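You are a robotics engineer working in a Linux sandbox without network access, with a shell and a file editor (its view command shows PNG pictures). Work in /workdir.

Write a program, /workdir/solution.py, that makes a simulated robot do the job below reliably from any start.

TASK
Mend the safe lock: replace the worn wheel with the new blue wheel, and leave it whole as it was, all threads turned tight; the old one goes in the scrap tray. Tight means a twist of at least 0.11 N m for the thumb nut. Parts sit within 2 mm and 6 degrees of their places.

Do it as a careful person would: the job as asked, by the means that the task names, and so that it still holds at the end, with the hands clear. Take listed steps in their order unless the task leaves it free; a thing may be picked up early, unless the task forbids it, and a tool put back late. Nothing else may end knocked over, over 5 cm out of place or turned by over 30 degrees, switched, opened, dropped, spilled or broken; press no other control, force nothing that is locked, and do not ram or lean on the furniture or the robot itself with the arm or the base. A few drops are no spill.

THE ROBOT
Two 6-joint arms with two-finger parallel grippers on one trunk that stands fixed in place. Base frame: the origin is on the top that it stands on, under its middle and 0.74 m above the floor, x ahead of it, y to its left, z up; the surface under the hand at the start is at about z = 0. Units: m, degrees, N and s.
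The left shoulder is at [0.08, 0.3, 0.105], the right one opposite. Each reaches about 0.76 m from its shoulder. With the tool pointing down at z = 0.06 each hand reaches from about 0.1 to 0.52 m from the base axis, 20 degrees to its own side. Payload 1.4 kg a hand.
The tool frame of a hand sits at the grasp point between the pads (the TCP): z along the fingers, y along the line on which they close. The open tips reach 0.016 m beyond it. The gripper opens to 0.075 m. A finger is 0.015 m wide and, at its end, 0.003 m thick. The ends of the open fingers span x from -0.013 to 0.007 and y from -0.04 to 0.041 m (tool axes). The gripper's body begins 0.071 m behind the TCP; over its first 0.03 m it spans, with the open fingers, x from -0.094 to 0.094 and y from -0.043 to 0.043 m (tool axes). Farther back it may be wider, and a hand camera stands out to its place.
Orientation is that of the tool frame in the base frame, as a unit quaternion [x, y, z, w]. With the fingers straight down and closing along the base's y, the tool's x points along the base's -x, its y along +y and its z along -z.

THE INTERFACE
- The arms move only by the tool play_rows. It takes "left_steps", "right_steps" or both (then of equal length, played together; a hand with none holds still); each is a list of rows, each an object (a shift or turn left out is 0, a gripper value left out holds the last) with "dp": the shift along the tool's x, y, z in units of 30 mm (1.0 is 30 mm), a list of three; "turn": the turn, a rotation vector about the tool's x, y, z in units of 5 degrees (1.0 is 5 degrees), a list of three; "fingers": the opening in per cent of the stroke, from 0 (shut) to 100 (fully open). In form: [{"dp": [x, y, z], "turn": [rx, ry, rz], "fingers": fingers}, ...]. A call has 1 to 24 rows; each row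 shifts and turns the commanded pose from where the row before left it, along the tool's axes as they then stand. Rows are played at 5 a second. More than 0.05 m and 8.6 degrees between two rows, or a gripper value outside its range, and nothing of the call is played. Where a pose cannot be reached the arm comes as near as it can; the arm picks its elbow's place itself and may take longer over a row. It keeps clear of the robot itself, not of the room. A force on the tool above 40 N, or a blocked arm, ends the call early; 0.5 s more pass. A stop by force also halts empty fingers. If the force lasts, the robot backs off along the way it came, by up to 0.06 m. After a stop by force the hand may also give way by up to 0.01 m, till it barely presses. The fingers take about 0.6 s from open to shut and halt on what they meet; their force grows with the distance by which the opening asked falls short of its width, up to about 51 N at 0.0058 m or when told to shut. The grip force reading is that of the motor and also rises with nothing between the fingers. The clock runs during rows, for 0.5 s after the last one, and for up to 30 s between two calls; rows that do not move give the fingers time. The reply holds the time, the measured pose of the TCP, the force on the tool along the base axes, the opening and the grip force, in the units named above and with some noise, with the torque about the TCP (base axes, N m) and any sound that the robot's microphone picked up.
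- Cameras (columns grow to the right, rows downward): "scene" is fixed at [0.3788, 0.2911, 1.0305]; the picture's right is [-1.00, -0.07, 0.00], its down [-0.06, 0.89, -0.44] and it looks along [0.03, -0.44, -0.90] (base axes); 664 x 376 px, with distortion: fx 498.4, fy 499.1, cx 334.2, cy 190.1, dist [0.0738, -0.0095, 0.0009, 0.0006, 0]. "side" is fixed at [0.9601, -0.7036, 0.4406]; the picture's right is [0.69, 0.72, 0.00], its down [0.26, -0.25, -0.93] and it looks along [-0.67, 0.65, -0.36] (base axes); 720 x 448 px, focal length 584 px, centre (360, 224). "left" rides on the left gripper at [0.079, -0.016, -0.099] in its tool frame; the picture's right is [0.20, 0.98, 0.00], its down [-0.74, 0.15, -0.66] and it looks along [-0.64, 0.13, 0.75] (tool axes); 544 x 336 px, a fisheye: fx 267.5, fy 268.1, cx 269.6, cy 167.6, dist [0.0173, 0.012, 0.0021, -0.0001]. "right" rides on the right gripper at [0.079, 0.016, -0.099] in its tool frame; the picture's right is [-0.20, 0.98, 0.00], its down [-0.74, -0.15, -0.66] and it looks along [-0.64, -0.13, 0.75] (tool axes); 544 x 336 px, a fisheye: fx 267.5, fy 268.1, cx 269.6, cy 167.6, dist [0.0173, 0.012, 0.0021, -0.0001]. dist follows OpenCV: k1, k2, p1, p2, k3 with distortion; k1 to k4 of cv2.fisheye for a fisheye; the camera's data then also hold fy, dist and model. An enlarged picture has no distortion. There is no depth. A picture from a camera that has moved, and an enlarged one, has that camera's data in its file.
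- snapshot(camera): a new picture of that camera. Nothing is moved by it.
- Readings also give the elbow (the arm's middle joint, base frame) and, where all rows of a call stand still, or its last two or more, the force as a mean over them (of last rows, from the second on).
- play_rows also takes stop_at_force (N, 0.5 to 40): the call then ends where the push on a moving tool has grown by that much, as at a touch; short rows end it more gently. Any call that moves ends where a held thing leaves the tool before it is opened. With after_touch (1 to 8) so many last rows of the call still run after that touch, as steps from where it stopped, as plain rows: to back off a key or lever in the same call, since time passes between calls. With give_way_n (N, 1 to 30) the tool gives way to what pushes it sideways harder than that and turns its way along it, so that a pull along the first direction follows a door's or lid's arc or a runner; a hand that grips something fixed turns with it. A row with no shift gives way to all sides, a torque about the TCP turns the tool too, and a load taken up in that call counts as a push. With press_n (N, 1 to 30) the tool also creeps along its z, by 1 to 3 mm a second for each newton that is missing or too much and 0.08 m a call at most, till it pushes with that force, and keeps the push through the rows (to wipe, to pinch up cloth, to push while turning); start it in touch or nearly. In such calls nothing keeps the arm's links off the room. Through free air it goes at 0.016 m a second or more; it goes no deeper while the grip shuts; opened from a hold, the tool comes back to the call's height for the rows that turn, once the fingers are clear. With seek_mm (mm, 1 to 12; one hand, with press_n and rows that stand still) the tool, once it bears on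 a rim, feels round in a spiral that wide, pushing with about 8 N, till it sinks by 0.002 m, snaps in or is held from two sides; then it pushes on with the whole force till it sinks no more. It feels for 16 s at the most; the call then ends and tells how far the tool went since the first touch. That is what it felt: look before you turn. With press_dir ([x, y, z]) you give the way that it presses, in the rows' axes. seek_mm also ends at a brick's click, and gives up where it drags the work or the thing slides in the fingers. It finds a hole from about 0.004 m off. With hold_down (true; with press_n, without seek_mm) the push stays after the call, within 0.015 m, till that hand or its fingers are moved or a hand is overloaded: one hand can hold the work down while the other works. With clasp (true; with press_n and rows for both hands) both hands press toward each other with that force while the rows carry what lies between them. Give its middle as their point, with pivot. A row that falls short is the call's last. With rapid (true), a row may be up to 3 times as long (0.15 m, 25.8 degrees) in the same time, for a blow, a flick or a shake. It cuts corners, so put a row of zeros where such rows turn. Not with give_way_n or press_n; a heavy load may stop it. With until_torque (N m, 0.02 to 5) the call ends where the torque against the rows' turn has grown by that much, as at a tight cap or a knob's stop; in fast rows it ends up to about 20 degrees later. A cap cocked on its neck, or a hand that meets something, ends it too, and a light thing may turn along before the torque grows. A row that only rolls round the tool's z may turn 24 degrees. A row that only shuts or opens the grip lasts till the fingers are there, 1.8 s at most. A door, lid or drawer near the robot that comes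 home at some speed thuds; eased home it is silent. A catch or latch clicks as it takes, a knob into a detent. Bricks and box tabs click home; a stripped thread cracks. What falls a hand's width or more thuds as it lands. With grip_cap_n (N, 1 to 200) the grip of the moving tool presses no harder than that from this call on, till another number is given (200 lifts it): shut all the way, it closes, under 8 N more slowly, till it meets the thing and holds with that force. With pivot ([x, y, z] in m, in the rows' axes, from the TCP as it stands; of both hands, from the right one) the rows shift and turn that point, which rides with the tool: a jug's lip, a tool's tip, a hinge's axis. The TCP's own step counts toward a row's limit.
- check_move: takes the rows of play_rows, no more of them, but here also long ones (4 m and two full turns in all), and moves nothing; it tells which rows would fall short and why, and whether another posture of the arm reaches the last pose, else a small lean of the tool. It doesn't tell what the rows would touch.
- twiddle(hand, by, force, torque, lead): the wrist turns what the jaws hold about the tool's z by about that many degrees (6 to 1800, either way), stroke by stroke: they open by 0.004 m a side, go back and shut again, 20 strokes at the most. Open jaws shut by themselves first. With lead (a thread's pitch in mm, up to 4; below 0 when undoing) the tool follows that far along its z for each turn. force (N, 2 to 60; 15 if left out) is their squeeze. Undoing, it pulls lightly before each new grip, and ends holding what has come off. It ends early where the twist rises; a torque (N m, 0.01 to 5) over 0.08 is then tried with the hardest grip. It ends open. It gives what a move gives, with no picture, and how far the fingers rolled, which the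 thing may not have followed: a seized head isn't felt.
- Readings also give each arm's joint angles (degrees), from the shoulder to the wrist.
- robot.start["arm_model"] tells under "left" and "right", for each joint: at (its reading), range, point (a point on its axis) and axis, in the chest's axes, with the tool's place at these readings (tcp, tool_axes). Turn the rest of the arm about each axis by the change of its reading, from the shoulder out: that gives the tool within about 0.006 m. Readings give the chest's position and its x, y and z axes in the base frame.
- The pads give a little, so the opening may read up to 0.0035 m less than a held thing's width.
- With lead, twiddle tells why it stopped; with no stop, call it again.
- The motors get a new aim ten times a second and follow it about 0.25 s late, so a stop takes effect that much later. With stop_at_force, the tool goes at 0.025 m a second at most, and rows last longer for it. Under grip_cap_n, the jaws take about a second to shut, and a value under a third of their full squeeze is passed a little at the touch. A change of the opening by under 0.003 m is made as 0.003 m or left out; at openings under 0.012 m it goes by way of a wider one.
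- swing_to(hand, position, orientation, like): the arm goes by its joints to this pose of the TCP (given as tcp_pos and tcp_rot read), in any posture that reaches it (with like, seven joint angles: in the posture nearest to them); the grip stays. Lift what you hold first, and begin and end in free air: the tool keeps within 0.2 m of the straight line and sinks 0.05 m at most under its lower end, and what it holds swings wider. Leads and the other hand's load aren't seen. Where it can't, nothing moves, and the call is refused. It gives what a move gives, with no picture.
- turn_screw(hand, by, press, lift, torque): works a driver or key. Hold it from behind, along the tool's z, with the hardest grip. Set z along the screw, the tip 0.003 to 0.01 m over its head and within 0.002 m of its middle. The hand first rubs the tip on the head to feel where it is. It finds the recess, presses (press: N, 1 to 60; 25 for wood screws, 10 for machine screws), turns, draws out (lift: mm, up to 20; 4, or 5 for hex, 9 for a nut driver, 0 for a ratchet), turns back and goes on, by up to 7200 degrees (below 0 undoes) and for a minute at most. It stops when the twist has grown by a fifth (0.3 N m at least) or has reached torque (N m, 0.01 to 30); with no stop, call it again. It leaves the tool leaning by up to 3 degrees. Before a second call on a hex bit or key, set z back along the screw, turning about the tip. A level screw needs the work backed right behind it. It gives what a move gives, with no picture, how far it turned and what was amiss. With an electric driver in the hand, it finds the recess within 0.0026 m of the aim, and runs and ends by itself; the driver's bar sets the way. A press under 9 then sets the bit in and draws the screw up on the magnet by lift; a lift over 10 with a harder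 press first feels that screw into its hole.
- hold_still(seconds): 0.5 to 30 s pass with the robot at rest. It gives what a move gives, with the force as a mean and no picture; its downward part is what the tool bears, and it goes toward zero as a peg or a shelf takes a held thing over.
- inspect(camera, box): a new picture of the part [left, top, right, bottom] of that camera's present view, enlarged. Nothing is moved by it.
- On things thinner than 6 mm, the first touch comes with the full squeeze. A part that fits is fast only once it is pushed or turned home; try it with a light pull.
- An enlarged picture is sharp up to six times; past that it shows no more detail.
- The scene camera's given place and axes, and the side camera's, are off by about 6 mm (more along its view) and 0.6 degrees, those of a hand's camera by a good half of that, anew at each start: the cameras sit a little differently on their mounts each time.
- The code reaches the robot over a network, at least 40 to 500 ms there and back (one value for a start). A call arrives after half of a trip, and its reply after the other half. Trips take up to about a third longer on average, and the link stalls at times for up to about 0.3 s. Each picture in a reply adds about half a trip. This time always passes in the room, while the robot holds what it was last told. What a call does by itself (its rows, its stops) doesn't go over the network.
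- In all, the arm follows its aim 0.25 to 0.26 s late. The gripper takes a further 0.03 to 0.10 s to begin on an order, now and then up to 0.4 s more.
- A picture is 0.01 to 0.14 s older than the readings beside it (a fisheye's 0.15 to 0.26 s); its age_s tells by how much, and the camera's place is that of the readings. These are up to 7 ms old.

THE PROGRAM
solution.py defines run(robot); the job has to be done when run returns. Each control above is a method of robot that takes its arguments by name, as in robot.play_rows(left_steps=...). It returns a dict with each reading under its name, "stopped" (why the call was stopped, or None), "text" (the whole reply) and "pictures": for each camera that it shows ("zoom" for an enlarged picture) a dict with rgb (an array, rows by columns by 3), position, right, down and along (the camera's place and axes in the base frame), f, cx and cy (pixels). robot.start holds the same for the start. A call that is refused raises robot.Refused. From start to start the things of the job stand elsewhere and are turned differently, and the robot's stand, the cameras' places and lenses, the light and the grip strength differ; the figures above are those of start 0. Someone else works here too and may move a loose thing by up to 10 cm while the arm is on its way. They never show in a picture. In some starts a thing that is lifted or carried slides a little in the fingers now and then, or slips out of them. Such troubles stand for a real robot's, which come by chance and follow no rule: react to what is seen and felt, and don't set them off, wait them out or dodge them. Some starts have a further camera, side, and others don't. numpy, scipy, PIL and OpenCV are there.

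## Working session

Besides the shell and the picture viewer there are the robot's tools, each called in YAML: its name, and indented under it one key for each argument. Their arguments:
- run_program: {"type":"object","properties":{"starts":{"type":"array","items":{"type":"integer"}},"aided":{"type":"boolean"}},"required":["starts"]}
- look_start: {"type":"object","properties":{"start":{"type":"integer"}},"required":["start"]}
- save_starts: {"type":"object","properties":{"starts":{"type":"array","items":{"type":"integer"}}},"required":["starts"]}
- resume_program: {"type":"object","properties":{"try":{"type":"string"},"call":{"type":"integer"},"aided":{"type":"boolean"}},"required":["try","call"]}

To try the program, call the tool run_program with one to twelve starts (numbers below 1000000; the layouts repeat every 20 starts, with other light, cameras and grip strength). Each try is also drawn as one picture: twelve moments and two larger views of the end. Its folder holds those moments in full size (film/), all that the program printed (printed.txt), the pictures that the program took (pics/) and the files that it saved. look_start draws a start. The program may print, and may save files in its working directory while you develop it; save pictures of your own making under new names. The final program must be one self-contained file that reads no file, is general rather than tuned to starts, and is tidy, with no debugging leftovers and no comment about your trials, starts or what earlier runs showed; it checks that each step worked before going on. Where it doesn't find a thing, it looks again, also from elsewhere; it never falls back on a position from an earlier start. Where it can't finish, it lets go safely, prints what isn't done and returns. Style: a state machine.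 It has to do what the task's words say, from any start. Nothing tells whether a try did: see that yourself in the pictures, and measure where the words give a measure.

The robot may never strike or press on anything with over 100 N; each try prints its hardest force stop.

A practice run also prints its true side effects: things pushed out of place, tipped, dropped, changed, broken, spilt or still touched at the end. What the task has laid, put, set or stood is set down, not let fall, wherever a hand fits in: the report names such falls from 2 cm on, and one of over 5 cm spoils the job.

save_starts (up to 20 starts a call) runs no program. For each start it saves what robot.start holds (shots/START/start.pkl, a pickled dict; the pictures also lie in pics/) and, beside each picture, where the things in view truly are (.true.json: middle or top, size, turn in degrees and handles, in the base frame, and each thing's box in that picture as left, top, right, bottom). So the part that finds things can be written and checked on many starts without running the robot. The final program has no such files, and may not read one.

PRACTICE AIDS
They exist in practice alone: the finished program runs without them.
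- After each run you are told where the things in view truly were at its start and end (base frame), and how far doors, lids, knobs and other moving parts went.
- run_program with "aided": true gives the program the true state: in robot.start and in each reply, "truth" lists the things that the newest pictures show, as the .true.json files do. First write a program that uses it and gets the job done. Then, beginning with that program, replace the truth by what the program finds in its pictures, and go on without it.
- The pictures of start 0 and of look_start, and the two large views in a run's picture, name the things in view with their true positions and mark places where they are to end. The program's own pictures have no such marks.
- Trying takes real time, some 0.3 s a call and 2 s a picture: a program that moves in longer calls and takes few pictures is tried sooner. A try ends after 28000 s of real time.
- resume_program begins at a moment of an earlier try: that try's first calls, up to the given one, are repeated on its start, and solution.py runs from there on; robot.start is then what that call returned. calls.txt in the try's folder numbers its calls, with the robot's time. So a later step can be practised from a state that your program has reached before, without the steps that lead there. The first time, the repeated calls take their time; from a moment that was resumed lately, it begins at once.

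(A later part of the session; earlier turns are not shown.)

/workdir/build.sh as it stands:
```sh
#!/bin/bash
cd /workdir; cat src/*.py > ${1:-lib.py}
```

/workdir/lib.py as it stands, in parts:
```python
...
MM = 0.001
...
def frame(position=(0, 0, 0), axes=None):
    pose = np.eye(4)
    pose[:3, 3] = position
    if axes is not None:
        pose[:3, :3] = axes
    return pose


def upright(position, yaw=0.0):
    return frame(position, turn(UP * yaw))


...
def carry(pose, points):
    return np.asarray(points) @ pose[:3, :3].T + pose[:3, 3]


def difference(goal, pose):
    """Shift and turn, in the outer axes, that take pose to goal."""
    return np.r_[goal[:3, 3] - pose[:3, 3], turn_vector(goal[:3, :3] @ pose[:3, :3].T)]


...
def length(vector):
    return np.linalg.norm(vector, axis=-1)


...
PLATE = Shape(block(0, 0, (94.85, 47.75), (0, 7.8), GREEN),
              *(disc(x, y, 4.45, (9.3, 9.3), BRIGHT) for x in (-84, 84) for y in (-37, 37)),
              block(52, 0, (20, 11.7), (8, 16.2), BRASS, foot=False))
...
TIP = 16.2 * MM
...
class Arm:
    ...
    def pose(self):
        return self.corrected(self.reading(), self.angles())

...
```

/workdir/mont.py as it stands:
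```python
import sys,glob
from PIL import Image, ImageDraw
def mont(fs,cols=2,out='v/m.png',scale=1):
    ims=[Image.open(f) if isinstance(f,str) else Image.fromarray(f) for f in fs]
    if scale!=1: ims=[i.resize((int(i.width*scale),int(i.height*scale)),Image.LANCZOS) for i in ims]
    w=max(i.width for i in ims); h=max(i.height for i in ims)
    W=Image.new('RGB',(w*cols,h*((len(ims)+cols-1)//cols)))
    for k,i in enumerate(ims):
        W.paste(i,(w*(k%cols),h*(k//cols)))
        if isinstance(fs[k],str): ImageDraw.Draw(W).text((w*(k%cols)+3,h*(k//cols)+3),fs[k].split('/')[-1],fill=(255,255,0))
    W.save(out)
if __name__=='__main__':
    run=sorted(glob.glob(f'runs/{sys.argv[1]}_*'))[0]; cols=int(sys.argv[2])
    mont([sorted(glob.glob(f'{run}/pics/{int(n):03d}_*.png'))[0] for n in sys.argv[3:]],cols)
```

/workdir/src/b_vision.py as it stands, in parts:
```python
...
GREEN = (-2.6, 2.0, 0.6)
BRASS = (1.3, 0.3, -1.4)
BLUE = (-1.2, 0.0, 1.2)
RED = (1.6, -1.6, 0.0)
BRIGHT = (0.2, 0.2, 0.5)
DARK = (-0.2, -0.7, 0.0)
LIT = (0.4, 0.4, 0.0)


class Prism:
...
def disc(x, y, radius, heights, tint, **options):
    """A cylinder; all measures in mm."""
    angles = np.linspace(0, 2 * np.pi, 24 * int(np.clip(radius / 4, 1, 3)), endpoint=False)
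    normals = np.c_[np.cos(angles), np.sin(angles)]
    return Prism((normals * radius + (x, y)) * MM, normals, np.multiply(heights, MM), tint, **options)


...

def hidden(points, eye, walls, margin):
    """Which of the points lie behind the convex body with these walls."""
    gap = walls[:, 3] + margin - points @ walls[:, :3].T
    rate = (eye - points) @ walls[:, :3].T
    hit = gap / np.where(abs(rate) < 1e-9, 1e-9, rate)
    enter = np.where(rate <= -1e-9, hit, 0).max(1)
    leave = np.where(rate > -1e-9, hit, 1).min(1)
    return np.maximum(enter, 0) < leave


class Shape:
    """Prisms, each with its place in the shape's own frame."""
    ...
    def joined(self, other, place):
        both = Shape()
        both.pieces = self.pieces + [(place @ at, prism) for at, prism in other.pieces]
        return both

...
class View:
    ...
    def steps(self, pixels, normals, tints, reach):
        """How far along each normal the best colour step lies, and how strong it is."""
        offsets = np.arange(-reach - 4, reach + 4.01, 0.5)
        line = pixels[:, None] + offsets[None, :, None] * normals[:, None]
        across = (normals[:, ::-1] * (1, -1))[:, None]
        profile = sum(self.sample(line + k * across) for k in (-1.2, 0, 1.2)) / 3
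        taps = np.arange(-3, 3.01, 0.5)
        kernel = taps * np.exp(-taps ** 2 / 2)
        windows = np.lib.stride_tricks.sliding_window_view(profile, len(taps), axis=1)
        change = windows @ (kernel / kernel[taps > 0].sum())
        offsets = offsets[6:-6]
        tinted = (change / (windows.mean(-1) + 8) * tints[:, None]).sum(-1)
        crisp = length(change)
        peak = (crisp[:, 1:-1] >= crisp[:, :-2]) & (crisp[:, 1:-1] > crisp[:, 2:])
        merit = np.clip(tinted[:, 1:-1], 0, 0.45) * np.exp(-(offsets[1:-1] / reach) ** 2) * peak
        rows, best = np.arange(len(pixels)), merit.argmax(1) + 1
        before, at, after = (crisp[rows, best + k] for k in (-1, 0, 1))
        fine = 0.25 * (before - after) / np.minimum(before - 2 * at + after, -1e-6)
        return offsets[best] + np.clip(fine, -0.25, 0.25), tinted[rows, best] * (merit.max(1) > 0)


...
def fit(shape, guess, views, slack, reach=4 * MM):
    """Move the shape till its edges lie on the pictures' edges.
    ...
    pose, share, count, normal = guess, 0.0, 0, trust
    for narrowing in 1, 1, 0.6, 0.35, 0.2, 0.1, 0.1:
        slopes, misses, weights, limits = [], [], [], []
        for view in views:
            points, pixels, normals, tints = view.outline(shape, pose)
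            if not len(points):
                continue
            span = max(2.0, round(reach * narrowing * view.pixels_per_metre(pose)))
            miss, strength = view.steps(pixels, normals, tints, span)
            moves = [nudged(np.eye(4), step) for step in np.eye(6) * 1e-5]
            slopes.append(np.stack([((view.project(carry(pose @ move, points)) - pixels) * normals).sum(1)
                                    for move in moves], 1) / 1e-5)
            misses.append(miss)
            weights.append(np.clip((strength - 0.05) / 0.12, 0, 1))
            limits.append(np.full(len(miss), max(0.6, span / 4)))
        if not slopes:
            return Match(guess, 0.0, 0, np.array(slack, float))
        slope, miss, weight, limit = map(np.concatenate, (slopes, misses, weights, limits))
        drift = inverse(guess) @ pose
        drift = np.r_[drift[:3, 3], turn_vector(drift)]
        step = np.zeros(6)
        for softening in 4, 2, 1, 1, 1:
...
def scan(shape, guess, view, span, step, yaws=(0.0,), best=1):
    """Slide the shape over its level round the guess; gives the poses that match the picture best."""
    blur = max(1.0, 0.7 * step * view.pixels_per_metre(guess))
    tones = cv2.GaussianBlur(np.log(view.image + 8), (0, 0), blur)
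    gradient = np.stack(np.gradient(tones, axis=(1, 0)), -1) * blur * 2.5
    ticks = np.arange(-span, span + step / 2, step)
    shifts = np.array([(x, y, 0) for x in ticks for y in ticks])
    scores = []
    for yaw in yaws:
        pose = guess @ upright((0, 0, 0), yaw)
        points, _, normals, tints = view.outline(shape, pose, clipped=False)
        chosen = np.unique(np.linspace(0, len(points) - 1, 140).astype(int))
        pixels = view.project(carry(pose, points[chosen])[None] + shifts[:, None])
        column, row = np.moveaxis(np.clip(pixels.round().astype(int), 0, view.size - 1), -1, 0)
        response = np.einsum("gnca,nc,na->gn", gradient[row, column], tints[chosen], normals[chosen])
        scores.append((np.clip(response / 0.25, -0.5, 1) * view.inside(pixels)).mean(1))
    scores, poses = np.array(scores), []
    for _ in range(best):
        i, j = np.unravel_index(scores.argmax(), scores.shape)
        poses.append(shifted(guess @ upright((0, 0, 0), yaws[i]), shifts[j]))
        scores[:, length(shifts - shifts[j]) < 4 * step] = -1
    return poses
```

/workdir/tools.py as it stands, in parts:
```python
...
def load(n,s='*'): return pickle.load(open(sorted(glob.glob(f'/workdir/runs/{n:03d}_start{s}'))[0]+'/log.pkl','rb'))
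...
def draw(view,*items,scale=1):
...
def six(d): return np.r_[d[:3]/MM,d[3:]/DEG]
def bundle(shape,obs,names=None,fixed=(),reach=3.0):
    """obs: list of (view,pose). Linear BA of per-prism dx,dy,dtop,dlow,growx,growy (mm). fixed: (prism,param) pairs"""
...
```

resume_program:
  try: "014_start1"
  call: 316
  aided: true

```text
start 1: the program ran to its end; ended at 813 s after 216 calls; force stops 0; side effects: none; picture: runs/015_start1/film.png
truly, at the start (base frame, m): blue wheel middle [0.25, 0.3, 0.016], turned -90.0 degrees; lock hood middle [0.3, 0.08, 0.03], turned -90.0 degrees; thumb nut middle [0.3, 0.122, 0.058], turned -90.0 degrees; thumb nut middle [0.3, 0.038, 0.058], turned -90.0 degrees; scrap top [0.27, -0.22, 0.004], turned -90.0 degrees; scrap tray middle [0.27, -0.22, 0.015], turned -90.0 degrees; leaflet middle [0.554, -0.043, 0.133], turned -80.0 degrees; relocker box middle [0.66, -0.42, 0.035], turned -90.0 degrees; dial ring box middle [0.66, 0.56, 0.055], turned -89.0 degrees
truly, at the end (base frame, m): green wheel middle [0.3, 0.08, 0.014], turned -90.0 degrees; wheel spacer middle [0.3, 0.08, 0.019], turned -90.0 degrees; blue wheel middle [0.25, 0.3, 0.016], turned -90.0 degrees; wheel spacer middle [0.365, 0.379, 0.002], turned -90.0 degrees; red wheel middle [0.363, 0.308, 0.004], turned -91.0 degrees; drive cam middle [0.361, 0.239, 0.004], turned -90.0 degrees; lock hood middle [0.192, 0.027, 0.022], turned -90.0 degrees; thumb nut middle [0.171, 0.185, 0.007], turned -75.0 degrees; thumb nut middle [0.168, 0.147, 0.007], turned -78.0 degrees; worn wheel middle [0.295, 0.399, 0.004], turned -91.0 degrees; scrap top [0.27, -0.22, 0.004], turned -90.0 degrees; scrap tray middle [0.27, -0.22, 0.015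], turned -90.0 degrees; leaflet middle [0.554, -0.043, 0.133], turned -80.0 degrees; relocker box middle [0.66, -0.42, 0.035], turned -90.0 degrees
0.03, 0.06, 0.01]  
 down 721.0 tips [359.92 380.72   0.72] head -89.8 tilt 0.1 w 24.6 F [-0.2, -0.8, 0.8] [0.02, 0.05, 0.03]  
 down 721.8 tips [360.11 380.42   0.23] head -90.0 tilt 0.1 w 24.6 F [0.6, -1.0, 4.7] [0.0, 0.09, 0.01]  
 down 722.6 tips [360.31 380.4   -0.17] head -90.0 tilt 0.1 w 24.6 F [-0.1, -0.1, 5.9] [-0.03, 0.12, 0.03]  
open 723.6 tips [359.17 380.81  -0.51] head -90.0 tilt 0.1 w 37.5 F [-0.4, -0.4, 7.1] [0.03, -0.2, 0.0]  
{'wheel spacer': ([0.365, 0.379, 0.002], -90.0, 0), 'red wheel': ([0.363, 0.308, 0.004], -91.0, 0), 'drive cam': ([0.361, 0.239, 0.004], -90.0, 0)}
o_worn 0.97 217 [ 1.56  2.44 -0.03 -0.33  0.31  0.22]
o_worn 0.99 276 [-0.1  -1.71  1.16  0.25  0.15 -0.33]
o_worn 0.96 299 [-0.04  1.65  0.19  0.14  0.4  -0.02]
o_worn 0.66 182 [-0.41  0.78 -1.19  0.45 -0.1   0.4 ]
see 0.97 180 [-0.66 -2.3   0.59 -0.38 -0.51 -0.24]
at worn 764.5 tips [300.56  80.06  22.71] head -90.1 tilt 0.1 w 61.8 F [0.1, 0.3, 1.0] [0.01, -0.02, 0.02]  
grip 766.0 tips [298.31  80.89  22.03] head -90.0 tilt 0.5 w 44.8 F [-1.9, 0.8, 2.1] [-0.02, -0.01, -0.01]  
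lifted 769.2 tips [300.72  79.4   70.82] head -90.1 tilt 0.4 w 44.8 F [-1.1, 0.2, -1.9] [-0.02, -0.03, 0.02]  
held_worn 0.82 132 [ 0.23 -0.27 -1.11 -0.08  0.21  0.01]
{'green wheel': ([0.3, 0.08, 0.014], -90.0, 0), 'wheel spacer': ([0.3, 0.08, 0.019], -90.0, 0), 'drive cam': ([0.361, 0.239, 0.004], -90.0, 0), 'worn wheel': ([0.302, 0.078, 0.074], -91.0, 1)}
hover 781.3 tips [290.19 400.63   7.89] head -89.8 tilt 0.2 w 44.8 F [1.1, 0.1, 0.9] [-0.01, 0.07, -0.03]  
 down 783.8 tips [289.57 400.6    1.18] head -89.8 tilt 0.2 w 44.8 F [-0.3, -0.8, 1.0] [0.0, 0.04, 0.0]  
 down 784.6 tips [289.64 400.59  -0.23] head -89.8 tilt 0.2 w 44.8 F [0.8, -0.8, 3.3] [0.04, 0.14, 0.02]  
 down 785.4 tips [289.64 400.59  -0.23] head -89.8 tilt 0.2 w 44.8 F [0.2, -2.3, 5.0] [0.02, 0.18, 0.04]  
 down 786.2 tips [289.74 400.59  -0.23] head -89.8 tilt 0.2 w 44.8 F [0.6, -0.1, 6.4] [0.01, 0.17, 0.01]  
open 787.2 tips [296.22 400.69   0.35] head -90.3 tilt 1.0 w 61.8 F [1.7, -1.4, 6.4] [0.02, 0.23, 0.07]  
{'wheel spacer': ([0.365, 0.379, 0.002], -90.0, 0), 'red wheel': ([0.363, 0.308, 0.004], -91.0, 0), 'drive cam': ([0.361, 0.239, 0.004], -90.0, 0), 'worn wheel': ([0.295, 0.399, 0.004], -91.0, 0)}
o_empty 0.98 202 [ 0.63  1.27  0.61 -0.16 -0.22  0.24]
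o_empty 0.98 279 [ 0.18 -0.75  0.71  0.21  0.24 -0.35]
o_empty 0.95 299 [ 0.16  1.38  0.29  0.08  0.4  -0.02]
o_empty 0.7 199 [-0.55  0.48 -1.38  0.39 -0.11  0.35]
```

```bash
cd /workdir && grep -v '^o_' runs/015_start1/printed.txt | cut -c1-260 | sed 's/head.*tilt/tilt/' | head -70
```

```text
see 0.96 211 [-0.27 -0.36  0.15 -0.04  0.02 -0.35]
see 0.95 210 [ 0.   -0.05 -0.01  0.01 -0.   -0.  ]
see 0.94 147 [ 0.04 -2.    0.49 -0.66 -0.28 -0.31]
at cam 598.3 tips [300.73  79.8   43.38] tilt 0.1 w 49.7 F [-0.2, 0.4, 0.6] [0.05, -0.01, 0.02]  
grip 599.8 tips [298.85  80.94  40.91] tilt 0.6 w 32.7 F [0.9, -0.7, 3.5] [-0.01, 0.0, 0.04]  
lifted 602.0 tips [299.41  80.28  71.42] tilt 0.4 w 32.7 F [-0.8, 0.4, -2.6] [-0.05, -0.04, -0.03]  
held_cam 0.89 133 [ 0.08 -0.07 -1.26 -0.25 -0.16  0.08]
{'green wheel': ([0.3, 0.08, 0.014], -90.0, 0), 'red wheel': ([0.3, 0.08, 0.037], -90.0, 0), 'drive cam': ([0.301, 0.079, 0.074], -90.0, 1), 'worn wheel': ([0.3, 0.08, 0.025], -90.0, 0)}
hover 610.7 tips [359.48 239.51   8.39] tilt 0.2 w 32.7 F [0.3, -0.7, 1.3] [0.06, 0.06, 0.04]  
 down 613.1 tips [359.56 240.57   2.22] tilt 0.2 w 32.7 F [0.6, 0.0, 1.3] [0.02, -0.03, 0.03]  
 down 613.9 tips [359.09 241.08  -0.67] tilt 0.3 w 32.7 F [-0.7, -0.6, 0.9] [0.05, 0.0, 0.01]  
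 down 614.7 tips [359.43 240.98  -1.14] tilt 0.2 w 32.7 F [-0.3, -1.0, 2.5] [0.04, 0.02, 0.04]  
 down 615.5 tips [359.32 240.56  -1.36] tilt 0.2 w 32.7 F [1.5, -0.5, 5.8] [0.07, 0.05, -0.01]  
open 616.5 tips [359.63 240.78  -1.44] tilt 0.2 w 49.7 F [0.6, -0.7, 2.0] [0.03, 0.04, 0.01]  
{'drive cam': ([0.361, 0.239, 0.004], -90.0, 0)}
see 0.95 176 [-0.49 -2.37  0.42 -0.52 -0.48 -0.29]
at red 647.8 tips [300.53  80.24  33.82] tilt 0.2 w 61.8 F [0.6, 0.2, 1.5] [0.02, 0.01, -0.01]  
grip 649.4 tips [298.33  81.09  33.17] tilt 0.4 w 44.8 F [-1.2, 0.1, 1.9] [-0.04, 0.0, -0.04]  
lifted 652.0 tips [300.04  80.29  70.3 ] tilt 0.3 w 44.8 F [-0.8, 0.2, -2.0] [-0.03, -0.05, -0.05]  
held_red 0.83 131 [ 0.64 -0.84 -0.53 -0.04  0.15  0.02]
{'green wheel': ([0.3, 0.08, 0.014], -90.0, 0), 'wheel spacer': ([0.3, 0.08, 0.031], -90.0, 0), 'red wheel': ([0.302, 0.079, 0.073], -91.0, 0), 'drive cam': ([0.361, 0.239, 0.004], -90.0, 0), 'worn wheel': ([0.3, 0.08, 0.025], -90.0, 0)}
hover 661.5 tips [359.44 309.86   7.44] tilt 0.2 w 44.8 F [-0.8, -1.1, -0.1] [0.05, 0.01, 0.02]  
 down 664.1 tips [360.51 310.07   2.4 ] tilt 0.1 w 44.8 F [-0.7, -0.3, -0.2] [0.06, 0.03, -0.02]  
 down 664.9 tips [360.79 310.17   0.91] tilt 0.1 w 44.8 F [-0.3, -1.2, 0.3] [0.03, 0.09, 0.02]  
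 down 665.7 tips [360.77 309.88  -0.78] tilt 0.1 w 44.8 F [1.3, -1.5, 4.2] [0.02, -0.09, 0.02]  
 down 666.5 tips [360.77 309.88  -0.98] tilt 0.1 w 44.8 F [0.0, -1.9, 5.3] [0.05, -0.17, -0.04]  
open 667.5 tips [354.56 310.11  -0.12] tilt 1.5 w 61.6 F [-1.4, -1.8, 8.2] [-0.02, -0.28, -0.07]  
{'green wheel': ([0.3, 0.08, 0.014], -90.0, 0), 'red wheel': ([0.363, 0.308, 0.004], -91.0, 0), 'drive cam': ([0.361, 0.239, 0.004], -90.0, 0), 'worn wheel': ([0.3, 0.08, 0.025], -90.0, 0)}
see 0.95 138 [-0.45 -2.77  0.45 -0.4  -0.36 -0.29]
at spacer 703.8 tips [299.61  79.71  30.39] tilt 0.1 w 37.8 F [-0.5, -0.5, 1.3] [0.06, 0.02, 0.02]  
grip 704.8 tips [298.81  80.34  29.82] tilt 0.5 w 24.6 F [-0.8, 0.0, 2.3] [0.04, 0.02, -0.02]  
lifted 707.6 tips [300.02  80.17  71.7 ] tilt 0.6 w 24.6 F [0.0, 0.4, -0.6] [-0.03, -0.05, 0.01]  
held_spacer 0.9 129 [-0.53 -0.45 -0.48 -0.12 -0.37  0.02]
{'green wheel': ([0.3, 0.08, 0.014], -90.0, 0), 'wheel spacer': ([0.301, 0.079, 0.072], -90.0, 1), 'drive cam': ([0.361, 0.239, 0.004], -90.0, 0), 'worn wheel': ([0.3, 0.08, 0.025], -90.0, 0)}
hover 717.7 tips [360.12 380.56   8.57] tilt 0.1 w 24.6 F [0.1, 0.6, 0.7] [0.03, 0.04, -0.01]  
 down 720.2 tips [360.23 381.02   1.99] tilt 0.1 w 24.6 F [-1.1, -0.6, 1.0] [0.03, 0.06, 0.01]  
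 down 721.0 tips [359.92 380.72   0.72] tilt 0.1 w 24.6 F [-0.2, -0.8, 0.8] [0.02, 0.05, 0.03]  
 down 721.8 tips [360.11 380.42   0.23] tilt 0.1 w 24.6 F [0.6, -1.0, 4.7] [0.0, 0.09, 0.01]  
 down 722.6 tips [360.31 380.4   -0.17] tilt 0.1 w 24.6 F [-0.1, -0.1, 5.9] [-0.03, 0.12, 0.03]  
open 723.6 tips [359.17 380.81  -0.51] tilt 0.1 w 37.5 F [-0.4, -0.4, 7.1] [0.03, -0.2, 0.0]  
{'wheel spacer': ([0.365, 0.379, 0.002], -90.0, 0), 'red wheel': ([0.363, 0.308, 0.004], -91.0, 0), 'drive cam': ([0.361, 0.239, 0.004], -90.0, 0)}
see 0.97 180 [-0.66 -2.3   0.59 -0.38 -0.51 -0.24]
at worn 764.5 tips [300.56  80.06  22.71] tilt 0.1 w 61.8 F [0.1, 0.3, 1.0] [0.01, -0.02, 0.02]  
grip 766.0 tips [298.31  80.89  22.03] tilt 0.5 w 44.8 F [-1.9, 0.8, 2.1] [-0.02, -0.01, -0.01]  
lifted 769.2 tips [300.72  79.4   70.82] tilt 0.4 w 44.8 F [-1.1, 0.2, -1.9] [-0.02, -0.03, 0.02]  
held_worn 0.82 132 [ 0.23 -0.27 -1.11 -0.08  0.21  0.01]
{'green wheel': ([0.3, 0.08, 0.014], -90.0, 0), 'wheel spacer': ([0.3, 0.08, 0.019], -90.0, 0), 'drive cam': ([0.361, 0.239, 0.004], -90.0, 0), 'worn wheel': ([0.302, 0.078, 0.074], -91.0, 1)}
hover 781.3 tips [290.19 400.63   7.89] tilt 0.2 w 44.8 F [1.1, 0.1, 0.9] [-0.01, 0.07, -0.03]  
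 down 783.8 tips [289.57 400.6    1.18] tilt 0.2 w 44.8 F [-0.3, -0.8, 1.0] [0.0, 0.04, 0.0]  
 down 784.6 tips [289.64 400.59  -0.23] tilt 0.2 w 44.8 F [0.8, -0.8, 3.3] [0.04, 0.14, 0.02]  
 down 785.4 tips [289.64 400.59  -0.23] tilt 0.2 w 44.8 F [0.2, -2.3, 5.0] [0.02, 0.18, 0.04]  
 down 786.2 tips [289.74 400.59  -0.23] tilt 0.2 w 44.8 F [0.6, -0.1, 6.4] [0.01, 0.17, 0.01]  
open 787.2 tips [296.22 400.69   0.35] tilt 1.0 w 61.8 F [1.7, -1.4, 6.4] [0.02, 0.23, 0.07]  
{'wheel spacer': ([0.365, 0.379, 0.002], -90.0, 0), 'red wheel': ([0.363, 0.308, 0.004], -91.0, 0), 'drive cam': ([0.361, 0.239, 0.004], -90.0, 0), 'worn wheel': ([0.295, 0.399, 0.004], -91.0, 0)}
```

```bash
cd /workdir && rm -f v/m.png && python3 - <<'EOF'
from tools import *
log=load(15)
print([l['tag'] for l in log if l['tag'].startswith(('in_','hand','bench'))])
ins=[l for l in log if l['tag'].startswith('in_')]
ims=[l['view'].image.astype(np.uint8) for l in ins]
mont([ims[i] for i in (4,8,12,16,7,11,15,19)],4,scale=.75)
EOF
```

```text
['in_cam', 'in_cam', 'in_cam', 'in_cam', 'hand_cam', 'bench_cam', 'in_red', 'in_red', 'in_red', 'in_red', 'hand_red', 'bench_red', 'in_spacer', 'in_spacer', 'in_spacer', 'in_spacer', 'hand_spacer', 'bench_spacer', 'in_worn', 'in_worn', 'in_worn', 'in_worn', 'hand_worn', 'bench_worn', 'in_empty', 'in_empty', 'in_empty', 'in_empty']
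```

View /workdir/v/m.png

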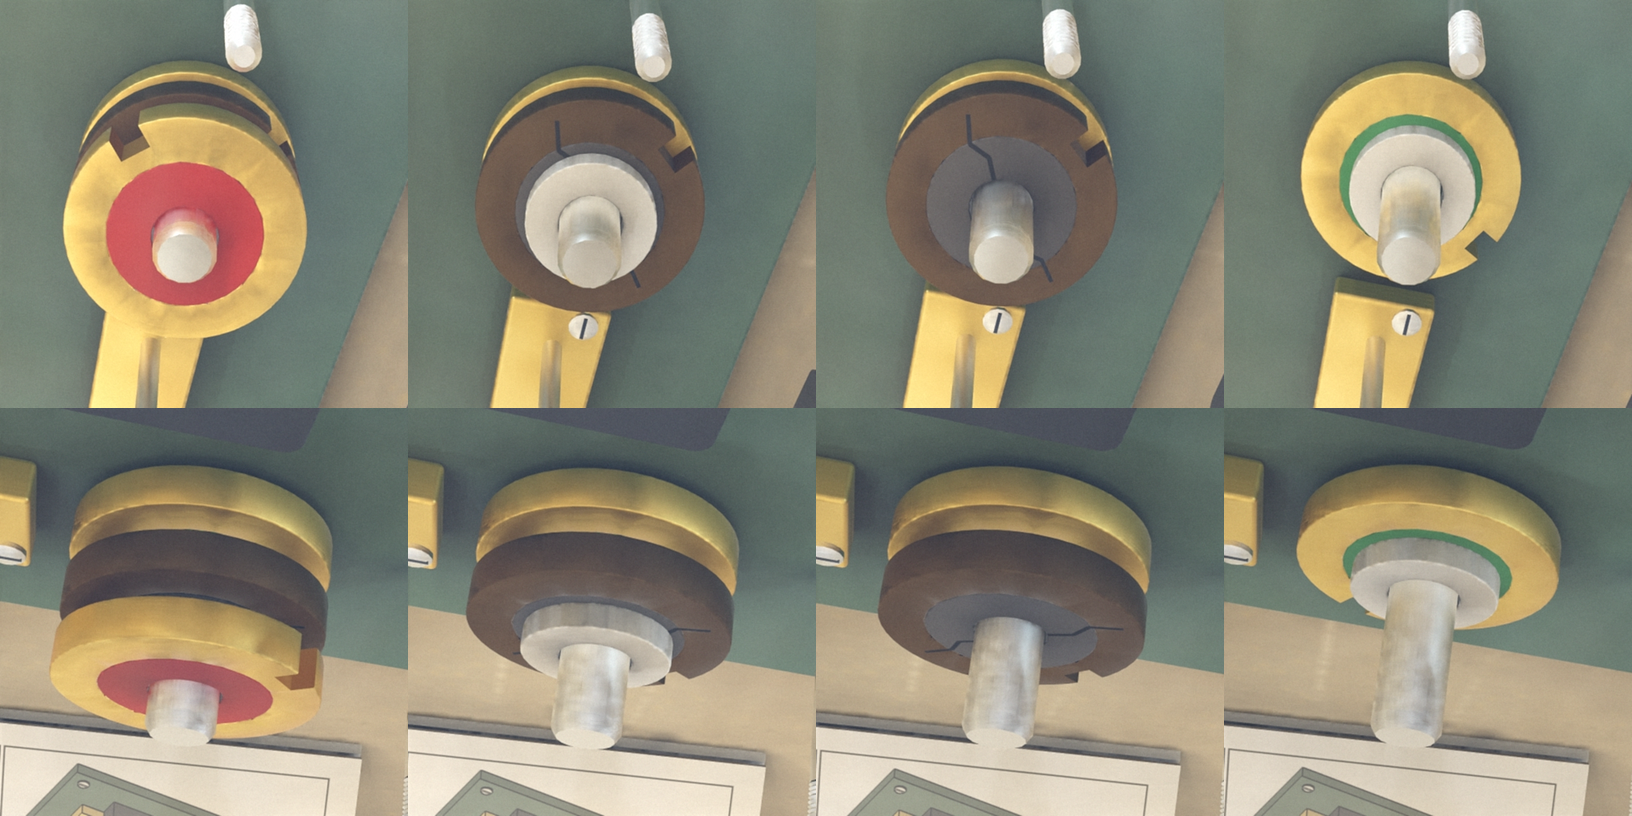

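```bash
cd /workdir && rm -f v/m.png && python3 - <<'EOF'
from tools import *
log=load(15)
ims=[l['view'].image.astype(np.uint8) for t in ('hand','bench') for l in log if l['tag'].startswith(t)]
mont(ims,4,scale=.7)
EOF
```

```text
(no output)
```

View /workdir/v/m.png

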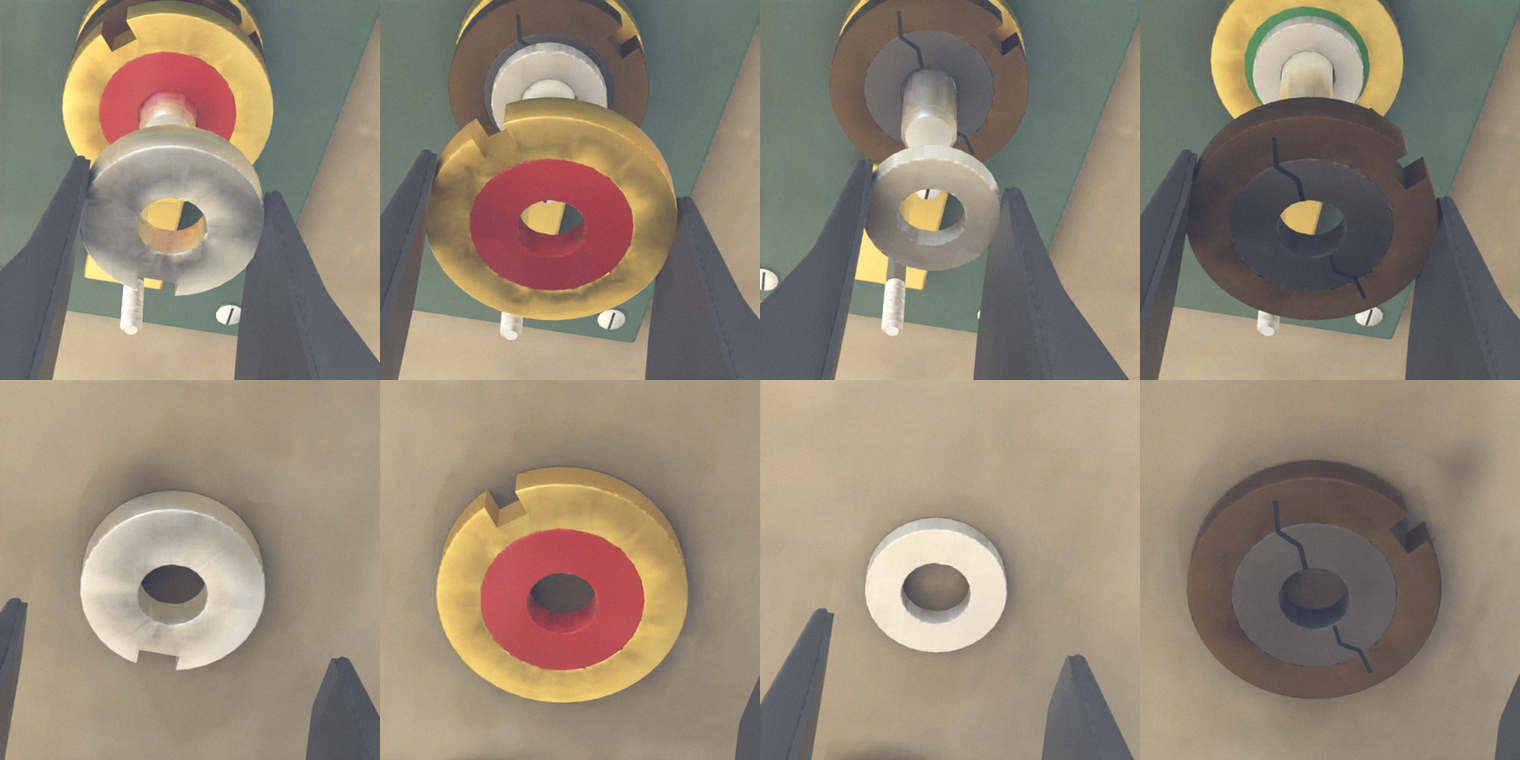

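```bash
cd /workdir
python3 - <<'EOF'
s=open('/workdir/src/b_vision.py').read()
s=s.replace("LIT = (0.4, 0.4, 0.0)\n","LIT = (0.4, 0.4, 0.0)\nANY = (0.0, 0.0, 0.0)\n")
s=s.replace("""        tinted = (change / (windows.mean(-1) + 8) * tints[:, None]).sum(-1)
""","""        relative = change / (windows.mean(-1) + 8)
        tinted = np.where(tints.any(1)[:, None], (relative * tints[:, None]).sum(-1), 0.7 * length(relative))
""")
open('/workdir/src/b_vision.py','w').write(s)
EOF
./build.sh; cat > t5.py <<'EOF'
from tools import *
log=load(15); L=log[0]['L']
def circ(r,z,t): return disc(0,0,r,(z,z),t)
SIL=(-.5,.3,.9)
S={'red':Shape(disc(0,0,23,(0,7),BRASS),circ(15,7,RED),circ(6.2,7,ANY)),
 'worn':Shape(disc(0,0,23,(0,7),DARK),circ(15,7,BLUE),circ(6.2,7,ANY)),
 'cam':Shape(disc(0,0,17,(0,8),ANY),circ(6.2,8,ANY)),
 'spacer':Shape(disc(0,0,13,(0,4),ANY),circ(6.2,4,ANY))}
Z={'cam':.040,'red':.033,'spacer':.029,'worn':.0218}
P={'cam':(.361,.239),'red':(.363,.308),'spacer':(.365,.379),'worn':(.295,.399)}
ims=[]
for n,s in S.items():
    obs=[]
    for l in log:
        v=l['view']
        if l['tag']=='in_'+n: g=L@frame((0,0,Z[n])); v.blockers.append((Shape(disc(0,0,6,(Z[n]*1000,50),None)),L))
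        elif l['tag']=='hand_'+n: g=upright(carry(l['tool'],(0,0,TIP)))
        elif l['tag']=='bench_'+n: g=upright((*P[n],0))
        else: continue
        g2=scan(s,g,v,.006,.0005)[0]
        m=fit(s,g2,[v],(3,3,3,.5,.5,.01),2*MM); print(n,l['tag'],round(m.share,2),m.count,(m.pose[:3,3]-(g[:3,3] if l['tag'][0]!='i' else L[:3,3]))/MM,m.spread[:3])
        obs.append((v,m.pose))
    bundle(s,obs,fixed=[(0,0),(0,1),(0,2),(0,4)])
    ims+=[draw(v,(s,p)) for v,p in (obs[1],obs[4])]
mont(ims,4,scale=.75)
EOF
rm -f v/m.png; python3 t5.py
```

```text
red in_red 0.87 131 [-0.   -0.32 32.65] [0.09 0.03 0.16]
red in_red 0.89 133 [ 0.12  0.07 33.07] [0.04 0.1  0.17]
red in_red 0.96 144 [ 0.28  0.29 32.66] [0.07 0.08 0.18]
red in_red 0.95 121 [ 0.37  0.01 33.01] [0.03 0.25 0.09]
red hand_red 0.85 130 [ 0.09 -1.87 -0.67] [0.03 0.11 0.15]
red bench_red 0.9 156 [-0.81  0.81 -1.41] [0.03 0.09 0.13]
0 at [ 0. -0.  7.] r 23.0  d: low=+0.10
1 at [-0. -0.  7.] r 15.0  d: x=-0.02 y=-0.00 top=-0.07 gx=-0.02
2 at [-0. -0.  7.] r 6.2  d: x=-0.03 gx=+0.21
worn in_worn 0.69 95 [-0.19 -0.23 20.76] [0.12 0.05 0.23]
worn in_worn 0.77 105 [ 0.11 -0.01 20.97] [0.05 0.11 0.23]
worn in_worn 0.83 114 [ 0.17  0.4  20.79] [0.08 0.09 0.23]
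worn in_worn 0.93 119 [-0.3   0.08 21.67] [0.03 0.22 0.1 ]
worn hand_worn 0.73 112 [ 0.14 -1.79 -0.56] [0.03 0.13 0.17]
worn bench_worn 0.81 141 [-4.09  0.45 -0.85] [0.03 0.09 0.15]
0 at [ 0. -0.  7.] r 23.0  d: low=+0.21
1 at [-0. -0.  7.] r 15.0  d: x=-0.01 y=+0.03 top=+0.03 gx=-0.02
2 at [-0. -0.  7.] r 6.2  d: x=-0.02 y=-0.38 gx=+0.21
cam in_cam 0.04 4 [-5.35 -6.41 40.57] [0.41 0.12 0.67]
cam in_cam 0.17 16 [-5.21 -3.39 41.25] [0.2  0.27 0.7 ]
cam in_cam 0.14 13 [-6.1  -5.98 40.69] [0.18 0.22 0.71]
cam in_cam 0.12 10 [-4.92 -5.59 40.64] [0.12 1.27 0.53]
cam hand_cam 0.13 10 [-7.12 -5.87  2.44] [0.14 0.49 0.57]
cam bench_cam 0.06 6 [-6.97 -5.99 -0.32] [0.12 0.44 0.66]
0 at [-0.  0.  8.] r 17.0  d: 
1 at [-0. -0.  8.] r 6.2  d: x=+0.85 y=+0.01 top=+0.77 gx=-0.47
spacer in_spacer 0.15 8 [-5.58 -6.9  29.33] [1.05 0.2  1.79]
spacer in_spacer 0.18 13 [-7.58 -7.27 27.5 ] [0.33 0.49 1.45]
spacer in_spacer 0.14 11 [-7.45 -6.57 28.5 ] [0.42 0.37 1.49]
spacer in_spacer 0.22 16 [-5.74 -7.33 29.96] [0.15 1.5  0.66]
spacer hand_spacer 0.18 11 [-6.28 -4.54  1.49] [0.17 0.57 0.75]
spacer bench_spacer 0.05 5 [-5.76 -6.46  2.32] [0.17 0.69 1.22]
0 at [-0.  0.  4.] r 13.0  d: 
1 at [-0. -0.  4.] r 6.2  d: x=+0.41 y=+0.14 top=+0.44 gx=-0.50
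```

View /workdir/v/m.png

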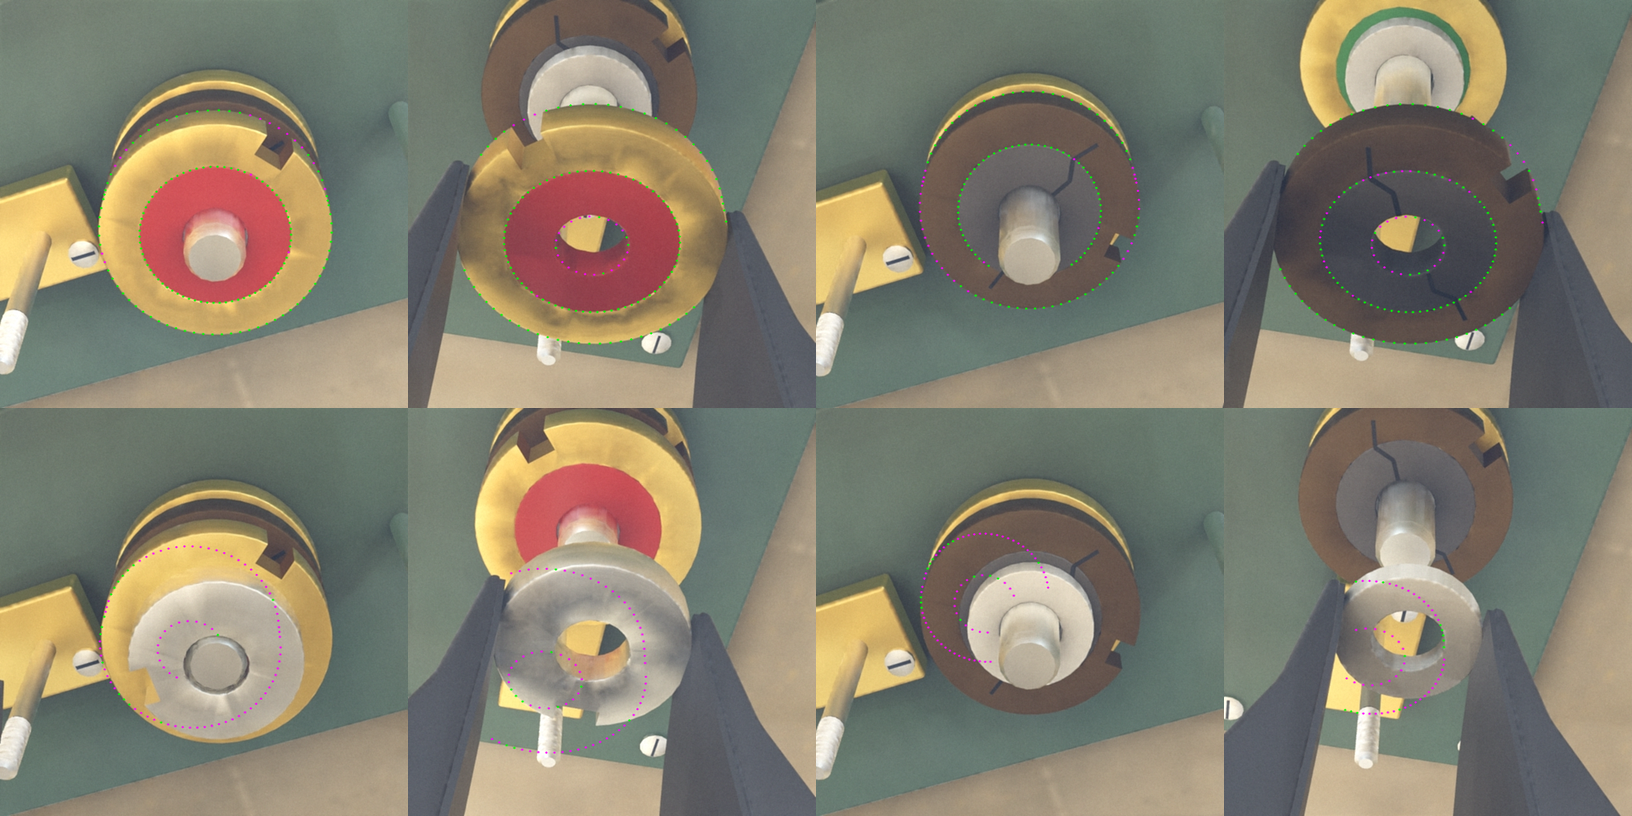

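```bash
cd /workdir && python3 - <<'EOF'
s=open('/workdir/src/b_vision.py').read()
s=s.replace("""        response = np.einsum("gnca,nc,na->gn", gradient[row, column], tints[chosen], normals[chosen])
""","""        response = strength(np.einsum("gnca,na->gnc", gradient[row, column], normals[chosen]), tints[chosen])
""")
s=s.replace("""        relative = change / (windows.mean(-1) + 8)
        tinted = np.where(tints.any(1)[:, None], (relative * tints[:, None]).sum(-1), 0.7 * length(relative))
""","""        tinted = strength(change / (windows.mean(-1) + 8), tints[:, None])
""")
s=s.replace("""def hidden(points""",'''def strength(change, tints):
    """How well a relative change of colour agrees with a tint."""
    return np.where(tints.any(-1), (change * tints).sum(-1), 0.7 * length(change))


def hidden(points''')
s=s.replace("miss, strength = view.steps","miss, clearness = view.steps").replace("np.clip((strength - 0.05)","np.clip((clearness - 0.05)")
open('/workdir/src/b_vision.py','w').write(s)
EOF
./build.sh; cat > t5.py <<'EOF'
from tools import *
log=load(15); L=log[0]['L']
def circ(r,z,t,x=0): return disc(x,0,r,(z,z),t)
SIL=(-.5,.3,.9)
S={'cam':Shape(disc(0,0,17,(0,8),ANY),circ(6.4,8,ANY)),
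 'spacer':Shape(disc(0,0,13,(0,4),ANY),circ(6.4,4,ANY))}
Z={'cam':.040,'red':.033,'spacer':.029,'worn':.0218}
P={'cam':(.361,.239),'red':(.363,.308),'spacer':(.365,.379),'worn':(.295,.399)}
ims=[]
for n,s in S.items():
    obs=[]
    for l in log:
        v=l['view']
        if l['tag']=='in_'+n: g=L@frame((0,0,Z[n])); v.blockers.append((Shape(disc(0,0,6,(Z[n]*1000,48),None)),L))
        elif l['tag']=='hand_'+n: g=upright(carry(l['tool'],(0,0,TIP)))
        elif l['tag']=='bench_'+n: g=upright((*P[n],0))
        else: continue
        g2=scan(s,g,v,.006,.0005)[0]
        m=fit(s,g2,[v],(3,3,3,.5,.5,.01),2*MM); print(n,l['tag'],round(m.share,2),m.count,(m.pose[:3,3]-(g[:3,3] if l['tag'][0]!='i' else L[:3,3]))/MM,m.spread[:3])
        obs.append((v,m.pose))
    bundle(s,obs,fixed=[(0,0),(0,1),(0,2),(0,4)])
    ims+=[draw(v,(s,p)) for v,p in (obs[1],obs[4])]
log=load(15)
full=PLATE.joined(Shape(disc(0,0,23,(10.5,17.5),BRASS),circ(15,17.5,GREEN),disc(0,0,13,(17.5,21.5),ANY),disc(0,0,6,(21.5,47),ANY,foot=False),circ(5,48,ANY),
   *[p for x in(-42,42) for p in (disc(x,0,2.5,(52,62.5),BRIGHT,foot=False),circ(1.5,64,ANY,x))]),np.eye(4))
obs=[]
for l in log:
    if l['tag'] in('o_empty','in_empty'):
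        m=fit(full,L,[l['view']],(3,3,3,1,1,1),2*MM); obs.append((l['view'],m.pose)); print(round(m.share,2),six(difference(m.pose,L)))
bundle(full,obs,fixed=[(i,j) for i in range(5) for j in range(6)])
ims+=[draw(v,(full,p)) for v,p in obs[2:4]+obs[6:8]]
mont(ims,4,scale=.75)
EOF
rm -f v/m.png; python3 t5.py
```

```text
cam in_cam 0.64 50 [ 0.15 -0.72 38.28] [0.18 0.05 0.27]
cam in_cam 0.31 24 [ 0.81 -0.3  39.82] [0.11 0.29 0.47]
cam in_cam 0.36 28 [ 0.64  0.62 39.96] [0.18 0.21 0.43]
cam in_cam 0.53 41 [ 1.57  0.2  39.71] [0.07 0.45 0.17]
cam hand_cam 0.71 53 [ 0.28 -2.11 -2.59] [0.06 0.2  0.26]
cam bench_cam 0.87 89 [-0.49  0.59 -3.54] [0.04 0.14 0.21]
0 at [-0.  0.  8.] r 17.0  d: low=+0.64
1 at [-0. -0.  8.] r 6.4  d: x=-0.05 gx=+0.02
spacer in_spacer 1.0 59 [ 0.23 -0.48 28.79] [0.15 0.04 0.3 ]
spacer in_spacer 1.0 59 [ 0.15 -0.01 29.23] [0.06 0.14 0.31]
spacer in_spacer 1.0 60 [ 0.31  0.04 29.17] [0.11 0.12 0.33]
spacer in_spacer 1.0 60 [-0.7  -0.23 29.38] [0.05 0.39 0.17]
spacer hand_spacer 0.79 54 [-0.04 -1.13 -0.45] [0.08 0.27 0.38]
spacer bench_spacer 0.98 96 [-4.21  1.22  0.17] [0.04 0.14 0.23]
0 at [-0.  0.  4.] r 13.0  d: low=-0.05
1 at [-0. -0.  4.] r 6.4  d: x=-0.14 gx=-0.03
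0.87 [-0.   -0.2  -0.05  0.12 -0.08  0.02]
0.74 [-0.1  -0.02 -0.25  0.46  0.21  0.21]
0.85 [-0.01  0.02  0.03 -0.01  0.1  -0.01]
0.73 [ 0.01  0.09 -0.34  0.15 -0.14  0.17]
0.87 [-0.05  0.05  0.16 -0.09  0.29 -0.02]
0.69 [-0.06  0.1  -0.37  0.06  0.51  0.33]
0.76 [-0.17  0.   -0.03  0.   -0.12 -0.04]
0.6 [ 0.14  0.13 -0.54  0.16 -0.46  0.24]
0 at [0.  0.  7.8] r 94.8  d: 
1 at [-84.  -37.    9.3] r 4.5  d: 
2 at [-84.   37.    9.3] r 4.5  d: 
3 at [ 84.  -37.    9.3] r 4.5  d: 
4 at [84.  37.   9.3] r 4.5  d: 
5 at [52.   0.  16.2] r 20.0  d: x=-0.44 y=+0.09 top=-0.23 gx=+0.30 gy=+0.10
6 at [ 0.  -0.  17.5] r 23.0  d: x=-0.15 y=-0.08 top=-0.31 low=-0.12 gx=-0.04
7 at [-0.  -0.  17.5] r 15.0  d: x=-0.13 y=-0.08 top=-0.28 gx=-0.03
8 at [-0.   0.  21.5] r 13.0  d: x=-0.16 y=+0.29 top=+0.13 low=-0.03 gx=-0.03
9 at [-0.  0. 47.] r 6.0  d: x=-0.04 y=+0.06 top=-0.64 gx=-0.05
10 at [-0. -0. 48.] r 5.0  d: x=-0.02 y=+0.14 top=-0.11 gx=-0.01
11 at [-42.   -0.   62.5] r 2.5  d: x=-0.13 y=+0.13 top=+0.93 gx=+0.04
12 at [-42.   0.  64.] r 1.5  d: x=-0.19 y=+0.12 top=+0.91 gx=-0.00
13 at [42.  -0.  62.5] r 2.5  d: x=+0.06 y=+0.12 top=+1.07 gx=+0.01
14 at [42.  0. 64.] r 1.5  d: x=+0.04 y=+0.12 top=+0.84 gx=+0.02
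```

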